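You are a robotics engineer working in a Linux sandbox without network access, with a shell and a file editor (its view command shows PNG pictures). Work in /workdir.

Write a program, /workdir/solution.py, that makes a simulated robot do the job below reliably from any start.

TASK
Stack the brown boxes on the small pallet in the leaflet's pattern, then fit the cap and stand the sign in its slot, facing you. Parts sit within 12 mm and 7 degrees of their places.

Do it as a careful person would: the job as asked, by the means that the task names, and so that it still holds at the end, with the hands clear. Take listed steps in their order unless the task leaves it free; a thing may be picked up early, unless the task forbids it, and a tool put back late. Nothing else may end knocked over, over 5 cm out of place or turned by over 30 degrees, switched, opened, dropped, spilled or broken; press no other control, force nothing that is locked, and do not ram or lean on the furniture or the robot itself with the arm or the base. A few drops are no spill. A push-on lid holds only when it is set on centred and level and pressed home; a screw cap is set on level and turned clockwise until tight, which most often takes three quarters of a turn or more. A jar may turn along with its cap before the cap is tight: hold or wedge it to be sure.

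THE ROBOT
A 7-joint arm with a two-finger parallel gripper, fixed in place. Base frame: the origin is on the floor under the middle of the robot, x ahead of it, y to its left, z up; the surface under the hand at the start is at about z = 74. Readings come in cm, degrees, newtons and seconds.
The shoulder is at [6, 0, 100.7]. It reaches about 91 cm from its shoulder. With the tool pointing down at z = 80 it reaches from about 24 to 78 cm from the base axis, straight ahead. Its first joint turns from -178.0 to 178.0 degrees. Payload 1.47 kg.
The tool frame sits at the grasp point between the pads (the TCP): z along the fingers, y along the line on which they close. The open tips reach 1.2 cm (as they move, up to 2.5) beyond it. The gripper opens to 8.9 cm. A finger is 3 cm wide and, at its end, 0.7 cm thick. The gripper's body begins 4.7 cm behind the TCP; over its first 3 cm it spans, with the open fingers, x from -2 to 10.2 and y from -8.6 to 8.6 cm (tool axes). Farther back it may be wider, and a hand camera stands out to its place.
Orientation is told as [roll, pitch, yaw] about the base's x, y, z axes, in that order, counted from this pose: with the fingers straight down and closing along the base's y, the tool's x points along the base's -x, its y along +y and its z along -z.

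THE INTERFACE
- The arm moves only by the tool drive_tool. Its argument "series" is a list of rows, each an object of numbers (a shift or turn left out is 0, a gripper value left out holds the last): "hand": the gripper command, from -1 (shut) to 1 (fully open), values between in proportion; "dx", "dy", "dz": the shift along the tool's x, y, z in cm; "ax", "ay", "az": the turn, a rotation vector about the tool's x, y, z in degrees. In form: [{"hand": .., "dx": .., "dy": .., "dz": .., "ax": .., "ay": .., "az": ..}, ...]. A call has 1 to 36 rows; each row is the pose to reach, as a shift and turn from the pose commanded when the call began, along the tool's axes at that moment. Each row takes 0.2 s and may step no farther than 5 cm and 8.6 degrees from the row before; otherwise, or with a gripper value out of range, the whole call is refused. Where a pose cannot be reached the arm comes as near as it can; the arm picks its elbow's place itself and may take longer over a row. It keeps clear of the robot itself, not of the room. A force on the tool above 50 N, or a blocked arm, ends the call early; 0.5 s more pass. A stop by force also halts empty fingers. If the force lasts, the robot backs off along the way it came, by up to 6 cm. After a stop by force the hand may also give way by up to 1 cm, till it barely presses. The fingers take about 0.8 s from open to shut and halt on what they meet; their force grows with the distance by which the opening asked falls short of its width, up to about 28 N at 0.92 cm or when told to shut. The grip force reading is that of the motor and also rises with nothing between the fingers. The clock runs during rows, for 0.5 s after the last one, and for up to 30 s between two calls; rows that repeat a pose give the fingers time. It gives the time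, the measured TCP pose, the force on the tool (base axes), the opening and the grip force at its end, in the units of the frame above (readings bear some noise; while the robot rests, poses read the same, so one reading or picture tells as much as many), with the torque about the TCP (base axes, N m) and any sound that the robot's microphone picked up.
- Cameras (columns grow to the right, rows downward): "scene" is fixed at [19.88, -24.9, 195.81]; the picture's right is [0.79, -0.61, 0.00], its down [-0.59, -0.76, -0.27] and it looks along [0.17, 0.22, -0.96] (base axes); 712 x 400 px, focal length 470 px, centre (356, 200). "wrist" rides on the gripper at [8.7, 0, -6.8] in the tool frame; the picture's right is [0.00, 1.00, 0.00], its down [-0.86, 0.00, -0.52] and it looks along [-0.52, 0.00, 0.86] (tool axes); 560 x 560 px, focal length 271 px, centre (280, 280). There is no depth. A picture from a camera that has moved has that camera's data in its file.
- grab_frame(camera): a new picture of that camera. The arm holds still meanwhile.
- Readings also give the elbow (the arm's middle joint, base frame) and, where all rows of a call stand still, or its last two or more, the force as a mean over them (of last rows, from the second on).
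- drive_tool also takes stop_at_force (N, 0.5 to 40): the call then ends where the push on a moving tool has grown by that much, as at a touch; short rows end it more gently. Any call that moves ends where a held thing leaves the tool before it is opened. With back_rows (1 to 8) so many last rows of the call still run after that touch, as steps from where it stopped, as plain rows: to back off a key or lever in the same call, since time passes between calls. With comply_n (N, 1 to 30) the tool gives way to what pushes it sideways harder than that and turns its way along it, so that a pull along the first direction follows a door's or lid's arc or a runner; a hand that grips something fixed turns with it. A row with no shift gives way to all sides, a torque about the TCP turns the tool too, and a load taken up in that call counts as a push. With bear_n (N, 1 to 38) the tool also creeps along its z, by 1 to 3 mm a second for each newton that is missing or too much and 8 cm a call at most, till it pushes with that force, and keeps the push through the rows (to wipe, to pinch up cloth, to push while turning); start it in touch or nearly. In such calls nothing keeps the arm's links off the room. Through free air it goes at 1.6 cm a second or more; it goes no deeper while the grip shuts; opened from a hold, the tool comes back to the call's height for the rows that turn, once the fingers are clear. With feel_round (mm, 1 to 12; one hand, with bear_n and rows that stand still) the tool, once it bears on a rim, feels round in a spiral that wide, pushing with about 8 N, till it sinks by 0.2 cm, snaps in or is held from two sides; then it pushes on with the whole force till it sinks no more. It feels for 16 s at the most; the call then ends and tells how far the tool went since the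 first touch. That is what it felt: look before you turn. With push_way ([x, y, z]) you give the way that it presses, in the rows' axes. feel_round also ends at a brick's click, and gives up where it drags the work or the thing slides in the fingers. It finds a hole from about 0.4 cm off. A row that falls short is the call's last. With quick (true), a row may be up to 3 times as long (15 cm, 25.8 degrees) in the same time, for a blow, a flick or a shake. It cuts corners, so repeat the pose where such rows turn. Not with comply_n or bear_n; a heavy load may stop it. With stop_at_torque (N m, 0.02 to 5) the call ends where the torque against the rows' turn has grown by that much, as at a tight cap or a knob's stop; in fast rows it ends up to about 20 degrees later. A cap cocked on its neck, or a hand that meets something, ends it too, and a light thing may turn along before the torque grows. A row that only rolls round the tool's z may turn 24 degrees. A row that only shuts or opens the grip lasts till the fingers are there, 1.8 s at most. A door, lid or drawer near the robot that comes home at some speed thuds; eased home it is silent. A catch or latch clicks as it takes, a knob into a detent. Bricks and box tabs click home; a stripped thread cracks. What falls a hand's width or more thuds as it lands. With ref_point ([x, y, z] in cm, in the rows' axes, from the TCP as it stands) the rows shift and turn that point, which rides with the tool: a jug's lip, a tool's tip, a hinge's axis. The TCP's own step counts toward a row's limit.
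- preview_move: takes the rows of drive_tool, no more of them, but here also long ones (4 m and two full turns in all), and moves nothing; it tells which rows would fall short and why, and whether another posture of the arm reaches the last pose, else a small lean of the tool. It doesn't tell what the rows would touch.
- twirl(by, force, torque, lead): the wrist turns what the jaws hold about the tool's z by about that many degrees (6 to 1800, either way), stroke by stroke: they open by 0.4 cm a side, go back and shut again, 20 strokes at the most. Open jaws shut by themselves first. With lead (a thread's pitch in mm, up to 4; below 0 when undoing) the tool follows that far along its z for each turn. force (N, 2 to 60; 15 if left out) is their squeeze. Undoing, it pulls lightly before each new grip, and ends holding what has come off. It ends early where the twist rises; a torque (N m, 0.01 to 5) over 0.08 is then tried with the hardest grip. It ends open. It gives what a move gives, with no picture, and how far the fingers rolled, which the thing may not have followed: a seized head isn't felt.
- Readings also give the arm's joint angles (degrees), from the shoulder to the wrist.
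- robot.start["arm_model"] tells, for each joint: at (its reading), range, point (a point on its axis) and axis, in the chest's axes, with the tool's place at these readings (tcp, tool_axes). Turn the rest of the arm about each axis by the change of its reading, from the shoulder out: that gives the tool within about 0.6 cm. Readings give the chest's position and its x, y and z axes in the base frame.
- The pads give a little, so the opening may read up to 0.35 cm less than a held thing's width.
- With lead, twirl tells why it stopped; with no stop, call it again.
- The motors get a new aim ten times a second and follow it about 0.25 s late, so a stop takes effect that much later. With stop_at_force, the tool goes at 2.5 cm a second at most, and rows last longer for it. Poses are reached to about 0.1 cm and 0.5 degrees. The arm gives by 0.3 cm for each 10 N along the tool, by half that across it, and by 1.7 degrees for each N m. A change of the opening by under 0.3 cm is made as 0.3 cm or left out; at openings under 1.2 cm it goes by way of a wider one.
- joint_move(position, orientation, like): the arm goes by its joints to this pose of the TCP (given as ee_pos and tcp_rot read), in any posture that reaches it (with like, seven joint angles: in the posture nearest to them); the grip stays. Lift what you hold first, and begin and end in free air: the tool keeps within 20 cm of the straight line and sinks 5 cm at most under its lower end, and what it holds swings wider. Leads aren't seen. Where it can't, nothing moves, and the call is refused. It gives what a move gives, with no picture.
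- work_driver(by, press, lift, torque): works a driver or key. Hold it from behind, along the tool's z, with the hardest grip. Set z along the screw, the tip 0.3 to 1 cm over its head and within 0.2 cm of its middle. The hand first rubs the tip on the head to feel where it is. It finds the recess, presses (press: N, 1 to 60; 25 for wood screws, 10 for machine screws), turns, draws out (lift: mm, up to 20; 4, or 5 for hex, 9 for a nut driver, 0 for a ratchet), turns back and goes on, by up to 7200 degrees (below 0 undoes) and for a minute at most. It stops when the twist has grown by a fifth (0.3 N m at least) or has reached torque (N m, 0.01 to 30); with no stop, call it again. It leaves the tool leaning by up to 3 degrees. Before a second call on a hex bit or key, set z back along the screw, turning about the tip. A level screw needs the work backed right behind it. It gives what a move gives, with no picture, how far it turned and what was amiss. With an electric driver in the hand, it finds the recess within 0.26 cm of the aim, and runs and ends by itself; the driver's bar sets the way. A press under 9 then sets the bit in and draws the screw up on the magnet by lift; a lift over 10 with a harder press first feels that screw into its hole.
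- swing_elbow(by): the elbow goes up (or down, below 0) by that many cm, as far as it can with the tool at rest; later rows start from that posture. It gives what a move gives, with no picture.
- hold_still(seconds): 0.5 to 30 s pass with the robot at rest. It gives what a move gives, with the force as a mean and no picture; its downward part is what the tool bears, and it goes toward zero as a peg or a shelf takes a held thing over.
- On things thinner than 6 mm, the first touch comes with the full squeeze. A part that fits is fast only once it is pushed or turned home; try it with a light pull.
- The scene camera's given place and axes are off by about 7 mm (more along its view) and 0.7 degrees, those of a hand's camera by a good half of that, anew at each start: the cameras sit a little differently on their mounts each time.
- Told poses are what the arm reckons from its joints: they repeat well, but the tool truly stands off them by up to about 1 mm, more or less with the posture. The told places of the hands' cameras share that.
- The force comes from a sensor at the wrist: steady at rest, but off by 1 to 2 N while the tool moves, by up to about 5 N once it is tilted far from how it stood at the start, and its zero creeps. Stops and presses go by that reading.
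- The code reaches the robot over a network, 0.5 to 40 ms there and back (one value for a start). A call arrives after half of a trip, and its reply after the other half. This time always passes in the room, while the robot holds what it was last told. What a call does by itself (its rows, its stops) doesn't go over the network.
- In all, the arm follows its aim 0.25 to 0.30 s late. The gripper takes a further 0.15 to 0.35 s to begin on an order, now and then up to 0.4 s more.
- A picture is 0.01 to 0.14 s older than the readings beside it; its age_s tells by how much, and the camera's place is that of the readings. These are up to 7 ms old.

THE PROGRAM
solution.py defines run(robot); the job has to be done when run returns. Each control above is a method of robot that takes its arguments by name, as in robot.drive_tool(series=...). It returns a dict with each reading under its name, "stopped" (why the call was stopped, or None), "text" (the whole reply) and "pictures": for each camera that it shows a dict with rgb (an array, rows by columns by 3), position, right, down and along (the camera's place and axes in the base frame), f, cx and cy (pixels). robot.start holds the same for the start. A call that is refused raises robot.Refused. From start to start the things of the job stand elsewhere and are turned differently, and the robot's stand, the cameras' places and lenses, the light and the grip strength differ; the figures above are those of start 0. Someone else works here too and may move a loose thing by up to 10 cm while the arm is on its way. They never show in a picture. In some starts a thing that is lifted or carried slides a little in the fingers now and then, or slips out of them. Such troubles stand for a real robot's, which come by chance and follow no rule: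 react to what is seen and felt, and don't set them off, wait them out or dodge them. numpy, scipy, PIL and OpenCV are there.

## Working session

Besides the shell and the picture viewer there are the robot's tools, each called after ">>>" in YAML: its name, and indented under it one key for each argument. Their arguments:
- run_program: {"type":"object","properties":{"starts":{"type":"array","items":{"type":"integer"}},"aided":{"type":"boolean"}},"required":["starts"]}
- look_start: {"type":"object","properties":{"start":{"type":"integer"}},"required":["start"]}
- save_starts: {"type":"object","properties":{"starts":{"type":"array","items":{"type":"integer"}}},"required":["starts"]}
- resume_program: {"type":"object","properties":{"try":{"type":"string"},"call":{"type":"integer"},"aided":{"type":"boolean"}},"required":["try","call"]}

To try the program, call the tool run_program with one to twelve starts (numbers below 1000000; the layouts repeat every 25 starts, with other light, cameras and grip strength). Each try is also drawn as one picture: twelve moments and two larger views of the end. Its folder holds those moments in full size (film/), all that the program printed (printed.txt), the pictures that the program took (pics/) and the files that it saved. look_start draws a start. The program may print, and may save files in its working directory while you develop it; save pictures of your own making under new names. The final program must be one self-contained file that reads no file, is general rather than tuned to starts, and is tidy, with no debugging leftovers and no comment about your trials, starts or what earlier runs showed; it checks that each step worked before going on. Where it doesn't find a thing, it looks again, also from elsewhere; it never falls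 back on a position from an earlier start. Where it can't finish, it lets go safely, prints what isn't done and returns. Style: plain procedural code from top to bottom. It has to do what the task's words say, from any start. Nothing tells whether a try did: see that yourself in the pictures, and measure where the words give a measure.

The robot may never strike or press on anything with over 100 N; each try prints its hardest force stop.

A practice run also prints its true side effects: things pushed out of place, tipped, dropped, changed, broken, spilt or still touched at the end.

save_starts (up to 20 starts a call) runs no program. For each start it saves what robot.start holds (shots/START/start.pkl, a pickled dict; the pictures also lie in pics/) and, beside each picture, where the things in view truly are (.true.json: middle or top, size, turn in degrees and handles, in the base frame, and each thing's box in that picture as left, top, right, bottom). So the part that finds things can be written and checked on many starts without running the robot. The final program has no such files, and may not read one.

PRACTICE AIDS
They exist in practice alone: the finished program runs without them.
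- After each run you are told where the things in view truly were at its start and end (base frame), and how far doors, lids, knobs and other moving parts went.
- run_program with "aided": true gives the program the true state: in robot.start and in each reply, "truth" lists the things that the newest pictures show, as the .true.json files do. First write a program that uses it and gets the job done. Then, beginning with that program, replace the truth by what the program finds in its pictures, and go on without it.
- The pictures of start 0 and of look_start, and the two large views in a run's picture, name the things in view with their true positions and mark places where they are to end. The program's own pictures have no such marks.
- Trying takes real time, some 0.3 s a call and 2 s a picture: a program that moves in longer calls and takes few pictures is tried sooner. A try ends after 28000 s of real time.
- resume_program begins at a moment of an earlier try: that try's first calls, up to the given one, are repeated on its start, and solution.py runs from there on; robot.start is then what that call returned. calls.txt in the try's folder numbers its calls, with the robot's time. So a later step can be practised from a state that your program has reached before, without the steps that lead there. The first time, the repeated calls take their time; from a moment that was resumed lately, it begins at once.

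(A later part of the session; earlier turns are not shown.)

```bash
cd /workdir && cat dev/d_plan.py dev/e_look.py
```

```text
# ---------------------------------------------------------------- planning

def of_kind(*kinds):
    return [thing for thing in world["things"] if thing["kind"] in kinds]


def both_ways(goal):
    return [goal, {**goal, "R": goal["R"] @ turn("z", 180)}]


def miss(thing, goal):
    """How far the worst corner of a thing is from its place, whichever way round it stands."""
    points = corners(blocks(thing))
    return min(np.linalg.norm(outward(way, inward(thing, points)) - points, axis=1).max() for way in both_ways(goal))


def stack_places():
    """The boxes' places, in an order in which only the last of a layer has a neighbour beside the fingers."""
    pallet = of_kind("pallet")[0]
    places, floor = [], 0.0
    for kind, side in LAYERS:
        for quarter in range(4):
            axes = pallet["R"] @ turn("z", 90 * side * (quarter + 1))
            middle = (side * (2.5 + BOX_GAP / 2), -5.5 - BOX_GAP / 2, floor + BOX_HEIGHT[kind] / 2)
            places.append(pose(pallet["p"] + axes @ middle, axes, kind=kind, aside=axes @ (0.5 * side, -0.5, 0)))
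        floor += BOX_HEIGHT[kind]
    return places


def handle_of(thing):
    """The block that a thing is held by, and which of its axes is nearest to upright."""
    middle, axes, half = blocks(thing)[1 if thing["kind"] == "cap" else 0]
    return middle, axes, half, int(np.abs(axes[2]).argmax())


def fallen_sign(thing):
    return thing["kind"] == "sign" and thing["R"][2, 2] < 0.9


def fits(tool, opening, solid):
    return reachable(tool) and room_for(tool, opening, solid) > 0


def grips(thing, extra=()):
    """The tool poses that can take a thing by two opposite sides, the handiest first."""
    middle, axes, half, upright = handle_of(thing)
    solid = [(*block[:2], block[2] + thing.get("more room", 0)) for block in all_blocks(others(thing))]
    solid += table_blocks() + all_blocks([thing, *extra])
    tilts, offsets = (0, 12, -12, 24, -24, 35, -35, 45, -45, 55), (0, 1, -1, 1.9, -1.9, 3.4, -3.4, 4.95, -4.95)
    choices = [(abs(tilt - 1) / 10 + min(abs(offset) * 0.7, 3), tilt, offset) for tilt in tilts for offset in offsets]
    sides = [(axes[:, upright] * np.sign(axes[2, upright]), upright, across)
             for across in range(3) if across != upright and half[across] < 3.1]
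    if fallen_sign(thing):
        sides.append((axes[:, 2], 2, 1))
    for (cost, tilt, offset), (up, upright, across), way in product(sorted(choices), sides, (1, -1)):
        along, width, slant = 3 - across - upright, 2 * half[across], np.sin(np.radians(tilt))
        ahead = way * axes[:, along]
        tool_axes = np.column_stack([ahead, np.cross(ahead, up), -up]) @ turn("y", tilt)
        bites = ((3.6, 2.0), (2.5, 2.0), (2.2, 1.2))
        if half[upright] < 0.5:  # a sign that lies flat is taken by the edges of one end, beside its tab
            bites = ((0.4, 2.0), (0.4, 2.8)) if abs(offset) > 4.5 and abs(tilt) < 30 else ()
        for depth, spare in bites if abs(offset) < 0.77 * half[along] else ():
            depth = min(depth + abs(slant), max(2 * half[upright] - 0.55, 0.4)) - 1.55 * abs(slant)
            tips = middle + (half[upright] - depth) * up + (offset + 1.2 * slant) * ahead
            tool = pose(tips - tip_length(width) * tool_axes[:, 2], tool_axes)
            if fits(tool, width + spare, solid):
                yield dict(tool, up=up, width=width, depth=depth, opening=width + spare, cost=cost - spare)
                break


def plan_carry(thing, goals):
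    """The handiest pair of a grip and a goal at which that grip can let the thing go, or None."""
    solid = obstacles(thing)
    best, least = None, np.inf
    for grip in grips(thing):
        if grip["cost"] > least:
            break
        for rank, goal in enumerate(goals):
            tool = compose(goal, compose(invert(thing), grip))
            if not reachable(tool):
                continue
            cost = grip["cost"] + 0.02 * rank + sum((to_polar(end)[3] / 130) ** 4 for end in (grip, tool))
            if wrung(grip) or wrung(tool):
                tumbled_box = thing["kind"] in BOX_HEIGHT and thing["R"][2, 2] < 0.8
                cost += np.inf if tumbled_box else max(2, 30 - stretch(grip), 30 - stretch(tool))
            if cost < least and fits(tool, grip["width"] + RELEASE + 0.4, solid):
                best, least = (grip, goal), cost
    return best


def on_table(thing, overhang=0.0):
    points = corners(blocks(thing))[:, :2].tolist()
    return all(cv2.pointPolygonTest(world["outline"], point, True) > -overhang for point in points)


def way_in(thing):
    """The room that a far thing needs to be drawn straight into reach."""
    back = (SHOULDER - thing["p"]) * (1, 1, 0)
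    return all_blocks(shifted(thing, by * unit(back)) for by in np.arange(3, np.linalg.norm(back) - 67, 3))


def come_to_rest(thing):
    """The thing as it would lie level on the table."""
    _, axes, _, upright = handle_of(thing)
    level = {**thing, "R": spin(swing(axes[:, upright] * np.sign(axes[2, upright]), UP)) @ axes}
    return shifted(level, (TABLE - corners(blocks(level))[:, 2].min()) * UP)


def poses_at(place, kind, stances):
    """The ways in which a thing can rest on the table at a place."""
    resting = [come_to_rest(pose(place, spin(stance), kind=kind)) for stance in stances]
    return [{**spot, "R": turn("z", bearing(place - SHOULDER) + yaw) @ spot["R"]}
            for yaw in range(0, 360, 45) for spot in resting]


def free_spots(thing, stances):
    """Poses on the table with room all round and away from the pallet, the roomy and near ones first."""
    solid = all_blocks(others(thing)) + blocks(of_kind("pallet")[0], [((-14, -14, -3), (14, 14, 20))])
    solid += [block for other in others(thing) if other["kind"] in BOX_HEIGHT for block in way_in(other)]
    spots = [spot for radius in range(34, 68, 3) for azimuth in np.arange(-100, 101, 170 / radius)
             for spot in poses_at(SHOULDER + turn("z", azimuth) @ (radius, 0, 0), thing["kind"], stances)]
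    spots = [{**spot, "room": clearance(blocks(spot), solid)} for spot in spots if on_table(spot)]
    return sorted((spot for spot in spots if spot["room"] > 1.7),
                  key=lambda spot: (spot["room"] < 3, span(spot["p"], thing["p"])))


def turning_spots(box, stances, next_stances):
    """Free spots, other than its present one, from which a box can be turned on into one of the next stances."""
    spots, goals = (some[::len(some) // 150 | 1] for some in (free_spots(box, stances), free_spots(box, next_stances)))
    return list(islice((spot for spot in spots if miss(spot, box) > 1.5 and plan_carry({**box, **spot}, goals)), 20))


def plan_halfway(thing):
    """A carry that leaves a thing upright on a free spot or, if it has tumbled, a step nearer to that."""
    plan = plan_carry(thing, free_spots(thing, UPRIGHT))
    if plan or thing["kind"] not in BOX_HEIGHT or thing["R"][2, 2] > 0.8:
        return plan
    return (plan_carry(thing, turning_spots(thing, ON_END, UPRIGHT))
            or plan_carry(thing, free_spots(thing, ON_END))
            or plan_carry(thing, turning_spots(thing, LYING, ON_END)))


def regrip_spots(sign, goals):
    """Where a fallen sign can lie out over a near corner of the cap, to be taken by its faces from there to a goal."""
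    cap = of_kind("cap")[0]
    lying = {**sign, **pose((0, 13.8, 0.2), turn("x", -90))}
    spots = [compose(pose(cap["p"], cap["R"] @ turn("z", yaw)), way)
             for yaw in range(45, 360, 90) for way in both_ways(lying)]
    near = sorted(spots, key=lambda spot: span(spot["p"], SHOULDER))[:4]
    return [spot for spot in near if plan_carry(spot, goals)]


def pressing_poses(thing):
    """Poses in which the shut finger tips bear on a thing's top, each with the point that they touch."""
    middle, axes, half, upright = handle_of(thing)
    narrow, long = sorted((half[axis] * axes[:, axis] for axis in range(3) if axis != upright), key=np.linalg.norm)
    for roll, tilt in ((0, 30), (0, 45), (20, 45), (20, 52), (35, 52), (35, 58), (0, 5), (90, 25), (50, 25)):
        for side in {roll, -roll}:
            tool_axes = hand_axes(bearing(middle - SHOULDER) + side, tilt)
            for along, across in product((0, 0.25, -0.25), (0, 0.55, -0.55)):
                point = middle + half[upright] * UP + along * long + across * narrow
                yield pose(point - tool_axes @ (-1.3, 0, tip_length(0)), tool_axes), point


def easy_to_grip(thing):
    farther = shifted(thing, 1.5 * unit((thing["p"] - SHOULDER) * (1, 1, 0)))
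    return all(next(grips(come_to_rest(there)), {"cost": np.inf})["cost"] < 1.5 for there in (farther, thing))


def plan_drag(thing, room):
    """A pressing pose and the shortest chain of shifts to where the thing is easy to grip, or None."""
    solid = all_blocks(others(thing))
    room = min(room, clearance(blocks(thing), solid) - 0.05)
    middle, axes, half = blocks(thing)[0]
    steps = [(1, 0), (-1, 0), (0, 1), (0, -1), (1, 1), (1, -1), (-1, 1), (-1, -1)]
    grid = 1.5 * of_kind("pallet")[0]["R"][:, :2]
    easy = {(0, 0): False}
    for tool, point in pressing_poses(thing):
        # A step must leave the line of the load inside the thing's foot, or it would tip.
        lever = TABLE_FRICTION * (point[2] - TABLE)
        loads = [0.8 * (point - middle) * (1, 1, 0) + lever * unit(grid @ step) for step in steps]
        safe = [step for step, load in zip(steps, loads) if (np.abs(load @ axes) < np.maximum(half - 0.4, 0.4)).all()]
        ways = {(0, 0): []}
        queue = [(0, 0)] if fits(tool, 0, solid) else []
        for cell in queue:
            if cell not in easy:
                easy[cell] = easy_to_grip(shifted(thing, grid @ cell))
            if easy[cell]:
                return tool, ways[cell]
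            for new in [(cell[0] + x, cell[1] + y) for x, y in safe]:
                if new not in ways and len(ways[cell]) < 20:
                    ways[new] = ways[cell] + [grid @ new]
                    moved, hand = shifted(thing, grid @ new), shifted(tool, grid @ new)
                    if on_table(moved, 1.5) and clearance(blocks(moved), solid) > room and fits(hand, 0, solid):
                        queue.append(new)
    return None


def lies_over(thing, place):
    """Whether a thing is in the way of something that is lifted from a place or lowered to it."""
    return any(clearance(blocks(thing), blocks(shifted(place, height * UP))) < -0.7 for height in range(1, 16, 2))


def covers(thing):
    """The boxes and the cap, as far as they are known to lie over a thing, the highest first."""
    higher = [other for other in others(thing) if other["p"][2] > thing["p"][2] + 0.5]
    over = [other for other in higher if other["kind"] in ("cap", *BOX_HEIGHT) and lies_over(other, thing)]
    return sorted(over, key=lambda other: -other["p"][2])


def hemmed_in(box, place):
    """Whether filling a place would leave no room to grip a box that can be gripped now."""
    return span(box["p"], place["p"]) < 22 and not any(grips(box, [place])) and any(grips(box))


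# ---------------------------------------------------------------- looking round

def look_round(azimuths, radius):
    side = 1 if to_polar(arm["tool"])[0] > 0 else -1
    return [look_from(lookout(side * azimuth, radius)) for azimuth in azimuths]


def find_all(views, least):
    """The pallet, the cap and the boxes, as far as the views show them."""
    things = [thing for thing in (find_pallet(views, *ALL_OVER, least), find_cap(views, *ALL_OVER)) if thing]
    return things + [box for kind in BOX_HEIGHT for box in find_boxes(kind, views, *ALL_OVER, things, least)[:4]]


def remember(things):
    world["things"] = [{**thing, "name": i} for i, thing in enumerate(things) if thing]


def calibrate_on_pallet(views):
    """Calibrates the wrist camera by looking at the pallet from three sides; gives those views if they then agree."""
    calibrate(find_all(views, 0.35), views, (1.2, 0.8, 0.4))
    remember(find_all(views, 0.35))
    if not of_kind("pallet"):
        return []
    pallet = of_kind("pallet")[0]
    close = [look_from(viewpoint(pallet["p"], roll, tilt)) for roll, tilt in ((-120, 0), (0, 25), (120, 10))]
    for _ in range(3):
        calibrate(world["things"], views + close, (1.8, 1.8, 1.2, 0.8, 0.4, 0.2))
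        if all(miss(fit(pallet, [view], others(pallet), reaches=(1.8, 0.8, 0.3)), pallet) < 0.25 for view in close):
            return close
    return []


def survey():
    """Finds everything on the table, looking round again from elsewhere while something is missing."""
    set_opening(FULL_OPENING)
    untwist()
    views = []
    for widest, count, radius in ((72, 7, 48), (88, 6, 58), (80, 5, 38)):
        views += look_round(np.linspace(widest, -widest, count), radius)
        balance_colours(views)
        close = calibrate_on_pallet(views)
        if not close:
            continue
        things = find_all(views, 0.55)
        calibrate(things, views + close, (0.3, 0.2))
        sign = find_sign(views, *ALL_OVER, things) or find_sign(views + close, *ALL_OVER, things)
        if sign and len(things) == 2 + 4 * len(LAYERS):
            things += [sign, pose(sign["p"] - SIGN_TOP * UP, sign["R"], kind="holder")]
            world["outline"] = find_table(views, things)
            remember(things + [find_leaflet(views, things[0])])
            return
    raise RuntimeError("not all of the things were found")


def refind(thing, views):
    """Brings a thing's pose up to date; False, and the thing is lost, where it is not about where it was."""
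    seen, least = None, 0.55 - 0.1 * min(2, thing.get("false alarms", 0))
    for shifts in ((0,), (0.7, -0.7), (2, -2, 3.5, -3.5, 5, -5)):
        guesses = [shifted(thing, by * thing["R"][:, 0] * (1, 1, 0)) for by in shifts]
        to_beat = seen["score"] + 0.04 * shifts[0] if seen else least
        if to_beat < 0.97:
            seen = best_of(guesses, views, others(thing), to_beat) or seen
    thing.update(seen or {"lost": True})
    return seen is not None


def look_about(middle, stances, distance):
    clear_hand(FULL_OPENING)
    return [look_from(viewpoint(middle, roll, tilt, distance)) for roll, tilt in stances]


def recheck(middle, radius, views, sought=None):
    """Measures anew what stood uncovered about a place."""
    things = [thing for thing in of_kind("cap", *BOX_HEIGHT) if thing is not sought]
    for thing in things:
        covered = any(lies_over(other, thing) for other in things if other is not thing)
        if span(thing["p"], middle) < radius and not covered and not thing.get("lost"):
            refind(thing, views)


def look_over(middle):
    recheck(middle, 13, look_about(middle, ((-40, 15), (40, 15)), 26))


def find_upright(thing, views, middle, radius):
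    """A lost thing that stands the right way up, on the table or on a level of the stack."""
    rest, pallet = others(thing), of_kind("pallet")[0]["p"]
    floors = np.cumsum([PALLET_HEIGHT, *BOX_HEIGHT.values()])
    if thing["kind"] == "sign":
        found = [find_sign(views, middle, radius, rest),
                 find_sign(views, pallet, 20, rest, floors[-1] + CAP_PLATE + SIGN_HEIGHT)]
    elif thing["kind"] == "cap":
        found = [find_cap(views, middle, radius, rest), find_cap(views, pallet, 20, rest, floors[-1] + CAP_PLATE)]
    else:
        found = find_boxes(thing["kind"], views, middle, radius, rest)
        for floor in floors:
            found += find_boxes(thing["kind"], views, pallet, 20, rest, floor=floor)
    return max(filter(None, found), key=lambda guess: guess["score"], default=None)


def find_anyhow(thing, views, middle, radius):
    upright = find_upright(thing, views, middle, radius)
    if upright and upright["score"] > 0.88:
        return upright
    both = filter(None, (upright, find_tumbled(thing["kind"], views, middle, radius, others(thing))))
    return max(both, key=lambda guess: guess["score"] + 0.05 * (guess is upright), default=None)


def search(thing):
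    """Looks for a lost thing, first about where it was, then all over the table."""
    middle = np.r_[thing["p"][:2], TABLE + 4]
    for _ in range(3):
        views = look_about(middle, ((-90, -12), (0, 15), (0, 40), (90, -12)), 34)
        recheck(middle, 18, views, thing)
        found = find_anyhow(thing, views, middle, 24)
        if found and span(found["p"], middle) < 11:
            if miss(found, thing) < 0.7:
                thing["false alarms"] = thing.get("false alarms", 0) + 1
            thing.update(found, lost=False)
            return True
        found = found or find_anyhow(thing, look_round(np.linspace(85, -85, 9), 48), *ALL_OVER)
        if not found:
            break
        middle = found["p"]
    return False
```

```bash
cd /workdir && cat dev/a_geom.py dev/c_motion.py
```

```text
"""Builds the display pallet: three pinwheel layers of boxes, then the cap, then the sign.

Everything is found and measured with the wrist camera, by fitting the things' shapes to its pictures.
The main loop does one step of the first thing that is not yet in its place, so whatever has been
moved or has slipped is looked for and taken up again.

Lengths are in cm, angles in degrees and forces in N, in the base frame unless said otherwise.
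A pose is a dict with a place "p" and axes "R"; a thing is a pose with a "kind".
"""
from itertools import islice, product

import cv2
import numpy as np
from scipy.spatial.transform import Rotation

# The leaflet's layers from the bottom up, each with the side (+1: right) that its front box is shifted to.
LAYERS = [("bell", 1), ("lamp", -1), ("pad", 1)]
BOX_GAP = 0.2

# The things' measures.
TABLE = 74.0
TABLE_FRICTION = 0.55
BOX_HEIGHT = {"bell": 5.2, "lamp": 4.2, "pad": 3.2}
STRIPE = (5.47, 1.0)    # half sizes of the coloured stripe on a box's top
BAND = (0.075, 0.41)    # the coloured band round a box, in shares of its height from the top
PALLET_HEIGHT = 3.0
SLAT_PITCH = 3.915
SLAT_GAPS = SLAT_PITCH * np.arange(-1.5, 2)
CAP_HEIGHT = 2.4
CAP_PLATE = 0.2         # the thickness of the cap's top
RIDGE_HEIGHT = 2.25     # the ridge on the cap that has the slot
SLOT = ((-3.15, -0.26, RIDGE_HEIGHT), (3.15, 0.26, RIDGE_HEIGHT))
SIGN_HEIGHT = 8.2
SIGN_TOP = 8.6          # over the table, while the sign is in its holder
LEAFLET_LEAN = 28.0

# The shapes, as blocks (low corner, high corner) in each thing's own axes.
SHAPES = {kind: [((-5.5, -2.5, -h / 2), (5.5, 2.5, h / 2))] for kind, h in BOX_HEIGHT.items()}
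SHAPES["pallet"] = [((-half, -half, -PALLET_HEIGHT), (half, half, top)) for half, top in ((9.5, 0), (10.4, -1.6))]
SHAPES["cap"] = [((-8.75, -8.75, -CAP_HEIGHT), (8.75, 8.75, 0)), ((-4.65, -1.25, 0), (4.65, 1.25, RIDGE_HEIGHT))]
SHAPES["sign"] = [((-6.5, -0.2, -6.0), (6.5, 0.2, 0)), ((-3.0, -0.2, -SIGN_HEIGHT), (3.0, 0.2, -6.0))]
SHAPES["holder"] = [((-4.1, -2.2, 0), (4.1, 2.2, 0.5)), ((-4.1, -1.1, 0), (4.1, 1.1, 2.4))]
SHAPES["leaflet"] = [((-21, 0, 0), (21, 0.3, 29.7)), ((-21, 0.3, 8), (21, 9, 24))]

# The stances that a box can rest in, as rotation vectors.
UPRIGHT = [(0, 0, 0)]
ON_END = [(0, 90, 0), (0, -90, 0)]
LYING = [(90, 0, 0), (-90, 0, 0), (180, 0, 0)]

# Colours against the cardboard's brown, as logs: brightness, red over green, blue over green.
TINTS = {"brown": (0, 0, 0), "bell": (-0.25, 0.08, 0.4), "lamp": (-0.3, -0.53, -0.08), "pad": (-0.15, 0.3, -0.22),
         "table": (-0.2, -0.4, 0.1), "grey": (0.3, -0.17, 0.18), "yellow": (0, -0.1, -0.5), "blue": (0, -0.4, 0.42)}

# The robot.
SHOULDER = np.array([6.0, 0.0, 100.7])
FINGERS_DOWN = np.diag([1.0, -1.0, -1.0])
TOLD_MOUNT = {"p": np.array([8.65, 0.0, -6.82]),
              "R": Rotation.from_euler("zy", [90, -31.11], degrees=True).as_matrix()}
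FULL_OPENING = 8.9
HAND_LENGTH = 24.7      # from the wrist to the TCP
LONGEST_STRETCH = 64.2  # from the shoulder to the wrist

# The way of working.
UP = np.array([0.0, 0.0, 1.0])
ALL_OVER = ((40.0, 0.0), 95.0)  # middle and radius of the area that is searched
HOVER = 10.0                    # how far over a thing the hand stops to look
TOUCH = 4.0                     # the force that counts as a touch
RELEASE = 1.2                   # how much the fingers open to let go
LIGHT_SQUEEZE = 0.2             # how much less than its width the fingers close to on the sign's edges
MOST_STEPS = 90

arm = {}    # the robot, its last readings and what it holds
world = {}  # the calibration and the things that have been found


# ---------------------------------------------------------------- geometry

def turn(axis, degrees):
    return Rotation.from_euler(axis, degrees, degrees=True).as_matrix()


def spin(vector):
    return Rotation.from_rotvec(vector, degrees=True).as_matrix()


def spin_of(axes):
    return Rotation.from_matrix(axes).as_rotvec(degrees=True)


def wrap(angle, period=360.0):
    return (angle + period / 2) % period - period / 2


def bearing(vector):
    return np.degrees(np.arctan2(vector[1], vector[0]))


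def unit(vector):
    return vector / (np.linalg.norm(vector, axis=-1, keepdims=True) + 1e-12)


def span(a, b):
    """The level distance between two places."""
    return float(np.hypot(a[0] - b[0], a[1] - b[1]))


def angle_between(a, b):
    return float(np.degrees(np.arccos(np.clip(unit(a) @ unit(b), -1, 1))))


def swing(a, b):
    """The shortest turn from direction a to direction b, as a rotation vector."""
    return unit(np.cross(a, b)) * angle_between(a, b)


def pose(place, axes, **more):
    return {"p": np.array(place, float), "R": np.array(axes, float), **more}


def shifted(thing, by):
    return {**thing, "p": thing["p"] + by}


def compose(frame, thing):
    return {**thing, "p": frame["p"] + frame["R"] @ thing["p"], "R": frame["R"] @ thing["R"]}


def invert(frame):
    return pose(-frame["R"].T @ frame["p"], frame["R"].T)


def outward(frame, points):
    return frame["p"] + np.asarray(points, float) @ frame["R"].T


def inward(frame, points):
    return (np.asarray(points, float) - frame["p"]) @ frame["R"]


def blocks(frame, shape=None):
    """A shape at a pose, as a list of (middle, axes, half sizes)."""
    return [(outward(frame, np.add(low, high) / 2), frame["R"], np.abs(np.subtract(high, low)) / 2)
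            for low, high in shape or SHAPES[frame["kind"]]]


def all_blocks(things):
    return [block for thing in things for block in blocks(thing)]


def table_blocks():
    return [(np.array([0, 0, TABLE - 5]), np.eye(3), np.array([150, 150, 5]))]


def corners(solid):
    signs = np.array([(x, y, z) for x in (-1, 1) for y in (-1, 1) for z in (-1, 1)])
    return np.vstack([middle + (signs * half) @ axes.T for middle, axes, half in solid])


def clearance(first, second):
    """A lower bound on the distance between two lists of blocks; below 0 where they overlap."""
    if not first or not second:
        return np.inf
    (pa, ra, ha), (pb, rb, hb) = ([np.array(column) for column in zip(*solid)] for solid in (first, second))
    rough = (np.linalg.norm(pa[:, None] - pb, axis=2)
             - np.linalg.norm(ha, axis=1)[:, None] - np.linalg.norm(hb, axis=1))
    i, j = np.nonzero(rough < 5)
    if len(i) == 0:
        return 5.0
    a, b = ra[i].transpose(0, 2, 1), rb[j].transpose(0, 2, 1)
    axes = np.concatenate([a, b, unit(np.cross(a[:, :, None], b[:, None]).reshape(-1, 9, 3) + 1e-6)], axis=1)
    apart = np.abs(axes @ (pa[i] - pb[j])[:, :, None])
    apart -= np.abs(axes @ ra[i]) @ ha[i][:, :, None] + np.abs(axes @ rb[j]) @ hb[j][:, :, None]
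    return min(5.0, float(apart.max(axis=1).min()))


def hidden(eye, points, solid, margin=0.0):
    """Which of the points lie behind one of the blocks, seen from the eye."""
    behind = np.zeros(len(points), bool)
    for middle, axes, half in solid:
        start = (eye - middle) @ axes
        rays = (points - eye) @ axes + 1e-9
        one, other = (-half - margin - start) / rays, (half + margin - start) / rays
        enter, leave = np.minimum(one, other).max(axis=1), np.maximum(one, other).min(axis=1)
        behind |= (enter < leave) & (enter > 0) & (enter < 1)
    return behind


def tip_length(opening):
    """How far the finger tips stand beyond the TCP; they swing forward as they close."""
    return float(np.sqrt(5.5 ** 2 - (opening / 2 - 0.9) ** 2) - 3.0)


def finger_blocks(tool, opening):
    tip, y = tip_length(opening), opening / 2
    return blocks(tool, [((-1.55, side * y, tip - 3.0), (1.55, side * (y + 0.85), tip)) for side in (-1, 1)])


def palm_blocks(tool, opening):
    tip, y = tip_length(opening), opening / 2
    shape = [((-3.8, -6.0, -15.0), (3.8, 6.0, -7.3)), ((-2.0, -5.5, -8.0), (2.0, 5.5, -4.6))]
    for side in (-1, 1):
        shape.append(((-1.6, side * y, tip - 5.0), (1.6, side * (y + 2.0), tip - 3.0)))
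        shape.append(((-2.0, side * y, -10.0), (2.0, side * max(y + 4.2, 6.6), tip - 5.0)))
    return blocks(tool, shape)


# ---------------------------------------------------------------- the arm's shape and reach

def hand_axes(heading, tilt=0.0):
    """Fingers down with the camera toward the heading; a tilt points the fingers that way."""
    return turn("z", heading) @ turn("y", -tilt) @ FINGERS_DOWN


def wrist_place(tool):
    along = tool["R"][:, 2]
    flange = tool["p"] - HAND_LENGTH * along - SHOULDER
    return SHOULDER + flange - 7.6 * unit(flange - along * (flange @ along))


def stretch(tool):
    return float(np.linalg.norm(wrist_place(tool) - SHOULDER))


def to_polar(tool):
    """A tool pose as seen from the shoulder: azimuth, radius, height, roll of the wrist and lean."""
    azimuth = bearing(tool["p"] - SHOULDER)
    axes = turn("z", -azimuth) @ tool["R"]
    lean = swing(-UP, axes[:, 2])
    return np.r_[azimuth, span(tool["p"], SHOULDER), tool["p"][2], bearing(spin(-lean) @ axes[:, 0]), lean]


def from_polar(polar):
    azimuth, radius, height, roll = polar[:4]
    place = SHOULDER + turn("z", azimuth) @ (radius, 0, height - SHOULDER[2])
    return pose(place, turn("z", azimuth) @ spin(polar[4:]) @ hand_axes(roll))


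def forearm_of(tool):
    """The forearm's pose with the elbow up: at the wrist, its x pointing from the elbow to there."""
    wrist = wrist_place(tool)
    length = np.clip(stretch(tool), 10, 64.8)
    slope = np.arcsin(unit(wrist - SHOULDER)[2]) - np.arccos(min(1, (length ** 2 + 347) / (70.24 * length)))
    return pose(wrist, turn("z", bearing(wrist - SHOULDER)) @ turn("y", -np.degrees(slope)))


def reachable(tool):
    down_or_on_its_side = tool["R"][2, 2] < -0.5 or abs(tool["R"][2, 1]) > 0.98
    return down_or_on_its_side and 16 < stretch(tool) < LONGEST_STRETCH and abs(to_polar(tool)[3]) < 150


def wrung(tool):
    """Whether a steep lean folds the arm right up, or wrings the wrist round."""
    _, sideways, bent = tool["R"][:, 2] @ forearm_of(tool)["R"] @ turn("y", 12.7)
    return tool["R"][2, 2] > -0.9 and (stretch(tool) < 26 or abs(sideways) > max(0.15, -1.5 * bent))


def drawn_in(tool):
    """The pose, brought toward the shoulder as far as the arm's length demands."""
    while stretch(tool) > LONGEST_STRETCH + 0.2 and span(tool["p"], SHOULDER) > 20:
        tool = shifted(tool, 0.2 * unit((SHOULDER - tool["p"]) * (1, 1, 0)))
    return tool


def arm_blocks(tool, opening):
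    """The hand without its finger tips, the forearm, the camera and the wrist."""
    return (palm_blocks(tool, opening) + blocks(forearm_of(tool), [((-35, -8, -5), (5, 8, 5))])
            + blocks(tool, [((6, -2.4, -11), (11.5, 2.4, -4.6)), ((0, -2, -16), (10, 2, -8)),
                            ((-4.8, -4.8, -30), (4.8, 4.8, -15))]))


def room_for(tool, opening, solid):
    """How much more room than they need the fingers and the arm have at a pose."""
    return min(clearance(finger_blocks(tool, opening), solid) - 0.2, clearance(arm_blocks(tool, opening), solid) - 0.5)


def others(this):
    """All the known things but this one, which may be a moved copy or None."""
    return [thing for thing in world["things"] if thing["name"] != (this or {}).get("name") and not thing.get("lost")]


def obstacles(this):
    return all_blocks(others(this)) + table_blocks()


# ---------------------------------------------------------------- moving

def note(reply):
    """Keeps a reply's readings; raises where the held thing has left the fingers."""
    arm["tool"] = pose(reply["ee_pos"] + arm["offset"], turn("xyz", reply["tcp_rot"]) @ np.diag([-1.0, 1, -1]))
    arm.update(opening=reply["grip_width"], joints=reply["joint angles"], stopped=reply["stopped"])
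    held = arm["held"]
    if held:
        held.update(compose(arm["tool"], arm["grip"]))
        if arm["opening"] < arm["held_opening"] / 2 or "left the tool" in (arm["stopped"] or ""):
            arm["held"] = None
            held["lost"] = True
            raise RuntimeError(f"the {held['kind']} slipped out of the fingers")


def look():
    view = make_view(arm["robot"].grab_frame(camera="wrist")["pictures"]["wrist"], arm["opening"])
    arm["offset"] = arm["offset"] + 0.3 * (view["tool"]["p"] - arm["tool"]["p"])
    arm["tool"] = view["tool"]
    return view


def follow(path, **how):
    """Drives the tool through a list of poses; False where the robot stopped on the way or fell short."""
    base = arm["tool"]
    while path:
        rows = []
        for goal in path[:36]:
            step = compose(invert(base), goal)
            twist = spin_of(step["R"])
            if rows and np.linalg.norm(twist) > 165:
                break
            rows.append(dict(zip(("dx", "dy", "dz", "ax", "ay", "az"), np.r_[step["p"], twist].tolist())))
        note(arm["robot"].drive_tool(series=rows, **how))
        base, path = path[len(rows) - 1], path[len(rows):]
        left = compose(invert(base), arm["tool"])
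        if arm["stopped"] or np.linalg.norm(left["p"]) > 1.2 or np.linalg.norm(spin_of(left["R"])) > 4:
            return False
    return True


def line(start, goal, step=3.0):
    twist = spin_of(goal["R"] @ start["R"].T)
    count = int(max(np.linalg.norm(goal["p"] - start["p"]) / step, np.linalg.norm(twist) / 7)) + 1
    return [nudged(start, np.r_[goal["p"] - start["p"], twist] * (i + 1) / count) for i in range(count)]


def move(goal, step=3.0, **how):
    return follow(line(arm["tool"], goal, step) + [goal], **how)


def settle(goal, within=0.05):
    """Takes up what a move has left of the way."""
    for _ in range(3):
        if np.linalg.norm(outward(goal, (0, 0, 5)) - outward(arm["tool"], (0, 0, 5))) > within:
            move(goal, stop_at_force=6)


def set_opening(opening):
    note(arm["robot"].drive_tool(series=[{"hand": float(np.clip(2 * opening / FULL_OPENING - 1, -1, 1))}]))


def joint_move(goal):
    azimuth, radius, _, roll = to_polar(goal)[:4]
    angles = Rotation.from_matrix(goal["R"] @ np.diag([-1.0, 1, -1])).as_euler("xyz", degrees=True)
    try:
        note(arm["robot"].joint_move(position=goal["p"].tolist(), orientation=angles.tolist(),
                                     like=[float(a) for a in (azimuth, radius - 50, 0, 170 - radius, 0, 60, -roll)]))
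    except arm["robot"].Refused:
        return False
    return not arm["stopped"]


def polar_path(start, end):
    change = end - start
    length = np.hypot(np.radians(change[0]) * max(start[1], end[1]), np.hypot(change[1], change[2]))
    twist = max(abs(change[0] + change[3]), abs(change[0])) + np.linalg.norm(change[4:])
    twist += abs(change[0]) * np.radians(max(np.linalg.norm(start[4:]), np.linalg.norm(end[4:]))) * (abs(change[3]) > 5)
    count = int(max(length / 4.0, twist / 7.5)) + 1
    return [drawn_in(from_polar(start + change * (i + 1) / count)) for i in range(count)]


def route(goal):
    """A path up, round the shoulder at the least height that clears everything, and down to the goal."""
    solid = obstacles(arm["held"])
    start, end = to_polar(arm["tool"]), to_polar(goal)

    def free(tool):
        moving = finger_blocks(tool, arm["opening"]) + arm_blocks(tool, arm["opening"])
        if arm["held"]:
            moving += all_blocks(shifted(compose(tool, arm["grip"]), -by * UP) for by in np.linspace(0, arm["sag"], 3))
        return clearance(moving, solid) > 1.8

    high_start, high_end = start.copy(), end.copy()
    for height in max(start[2], end[2]) + np.arange(0, 30, 1.5):
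        high_start[2] = high_end[2] = height
        across = polar_path(high_start, high_end)
        if all(free(tool) for tool in [drawn_in(from_polar(high_start))] + across):
            break
    else:
        raise RuntimeError("there is no free way for the arm")
    up, down = polar_path(start, high_start), polar_path(high_end, end)
    return up + up[-1:] + across + across[-1:] + down + down[-1:]


def rise(by, **how):
    start = to_polar(arm["tool"])
    path = polar_path(start, start + by * np.eye(7)[2])
    return follow(path + path[-1:], **how)


def lookout(azimuth, radius, tilt=30.0):
    return pose(SHOULDER + turn("z", azimuth) @ (radius, 0, 11), hand_axes(azimuth, tilt))


def twisted():
    return abs(arm["joints"][2]) > 60 or abs(arm["joints"][4]) > 80


def untwist():
    """Brings the arm into its plain posture, elbow up, high over the table."""
    rise(max(1.0, SHOULDER[2] - arm["tool"]["p"][2]))
    azimuth = to_polar(arm["tool"])[0]
    goals = [lookout(azimuth + aside, radius, 10) for radius, aside in product((48, 38, 58), (0, 25, -25, 50, -50))]
    if not any(joint_move(goal) for goal in goals):
        note(arm["robot"].swing_elbow(by=15))


def travel(goal):
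    if not follow(route(goal)):
        untwist()
        if not follow(route(goal)):
            raise RuntimeError("the arm did not get to its goal")


def viewpoint(target, roll=0.0, tilt=25.0, distance=27.0):
    """A pose from which the wrist camera has the target a little above the middle of its picture."""
    axes = hand_axes(bearing(target - SHOULDER) + roll, tilt)
    tool = pose(target - axes @ outward(TOLD_MOUNT, (0, -0.25 * distance, distance)), axes)
    out = unit((target - SHOULDER) * (1, 1, 0))
    cramped = 24 - (outward(tool, (0, 0, -HAND_LENGTH)) - SHOULDER) @ out
    return drawn_in(shifted(tool, max(0, cramped) * out))


def look_from(tool):
    """Takes a picture from a pose, or from as much higher as it takes to keep clear of things."""
    while room_for(drawn_in(tool), arm["opening"], obstacles(arm["held"])) < 1.5:
        tool = shifted(tool, UP)
    travel(tool)
    return look()


def look_beside(tool, by):
    return [look_from(shifted(tool, side * by * tool["R"][:, 1])) for side in (-1, 1)]


def clear_hand(opening):
    """Sets the opening of the empty hand, lifting it first where it is among things."""
    if room_for(arm["tool"], FULL_OPENING, obstacles(None)) < 2.5:
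        rise(6)
    set_opening(opening)
```

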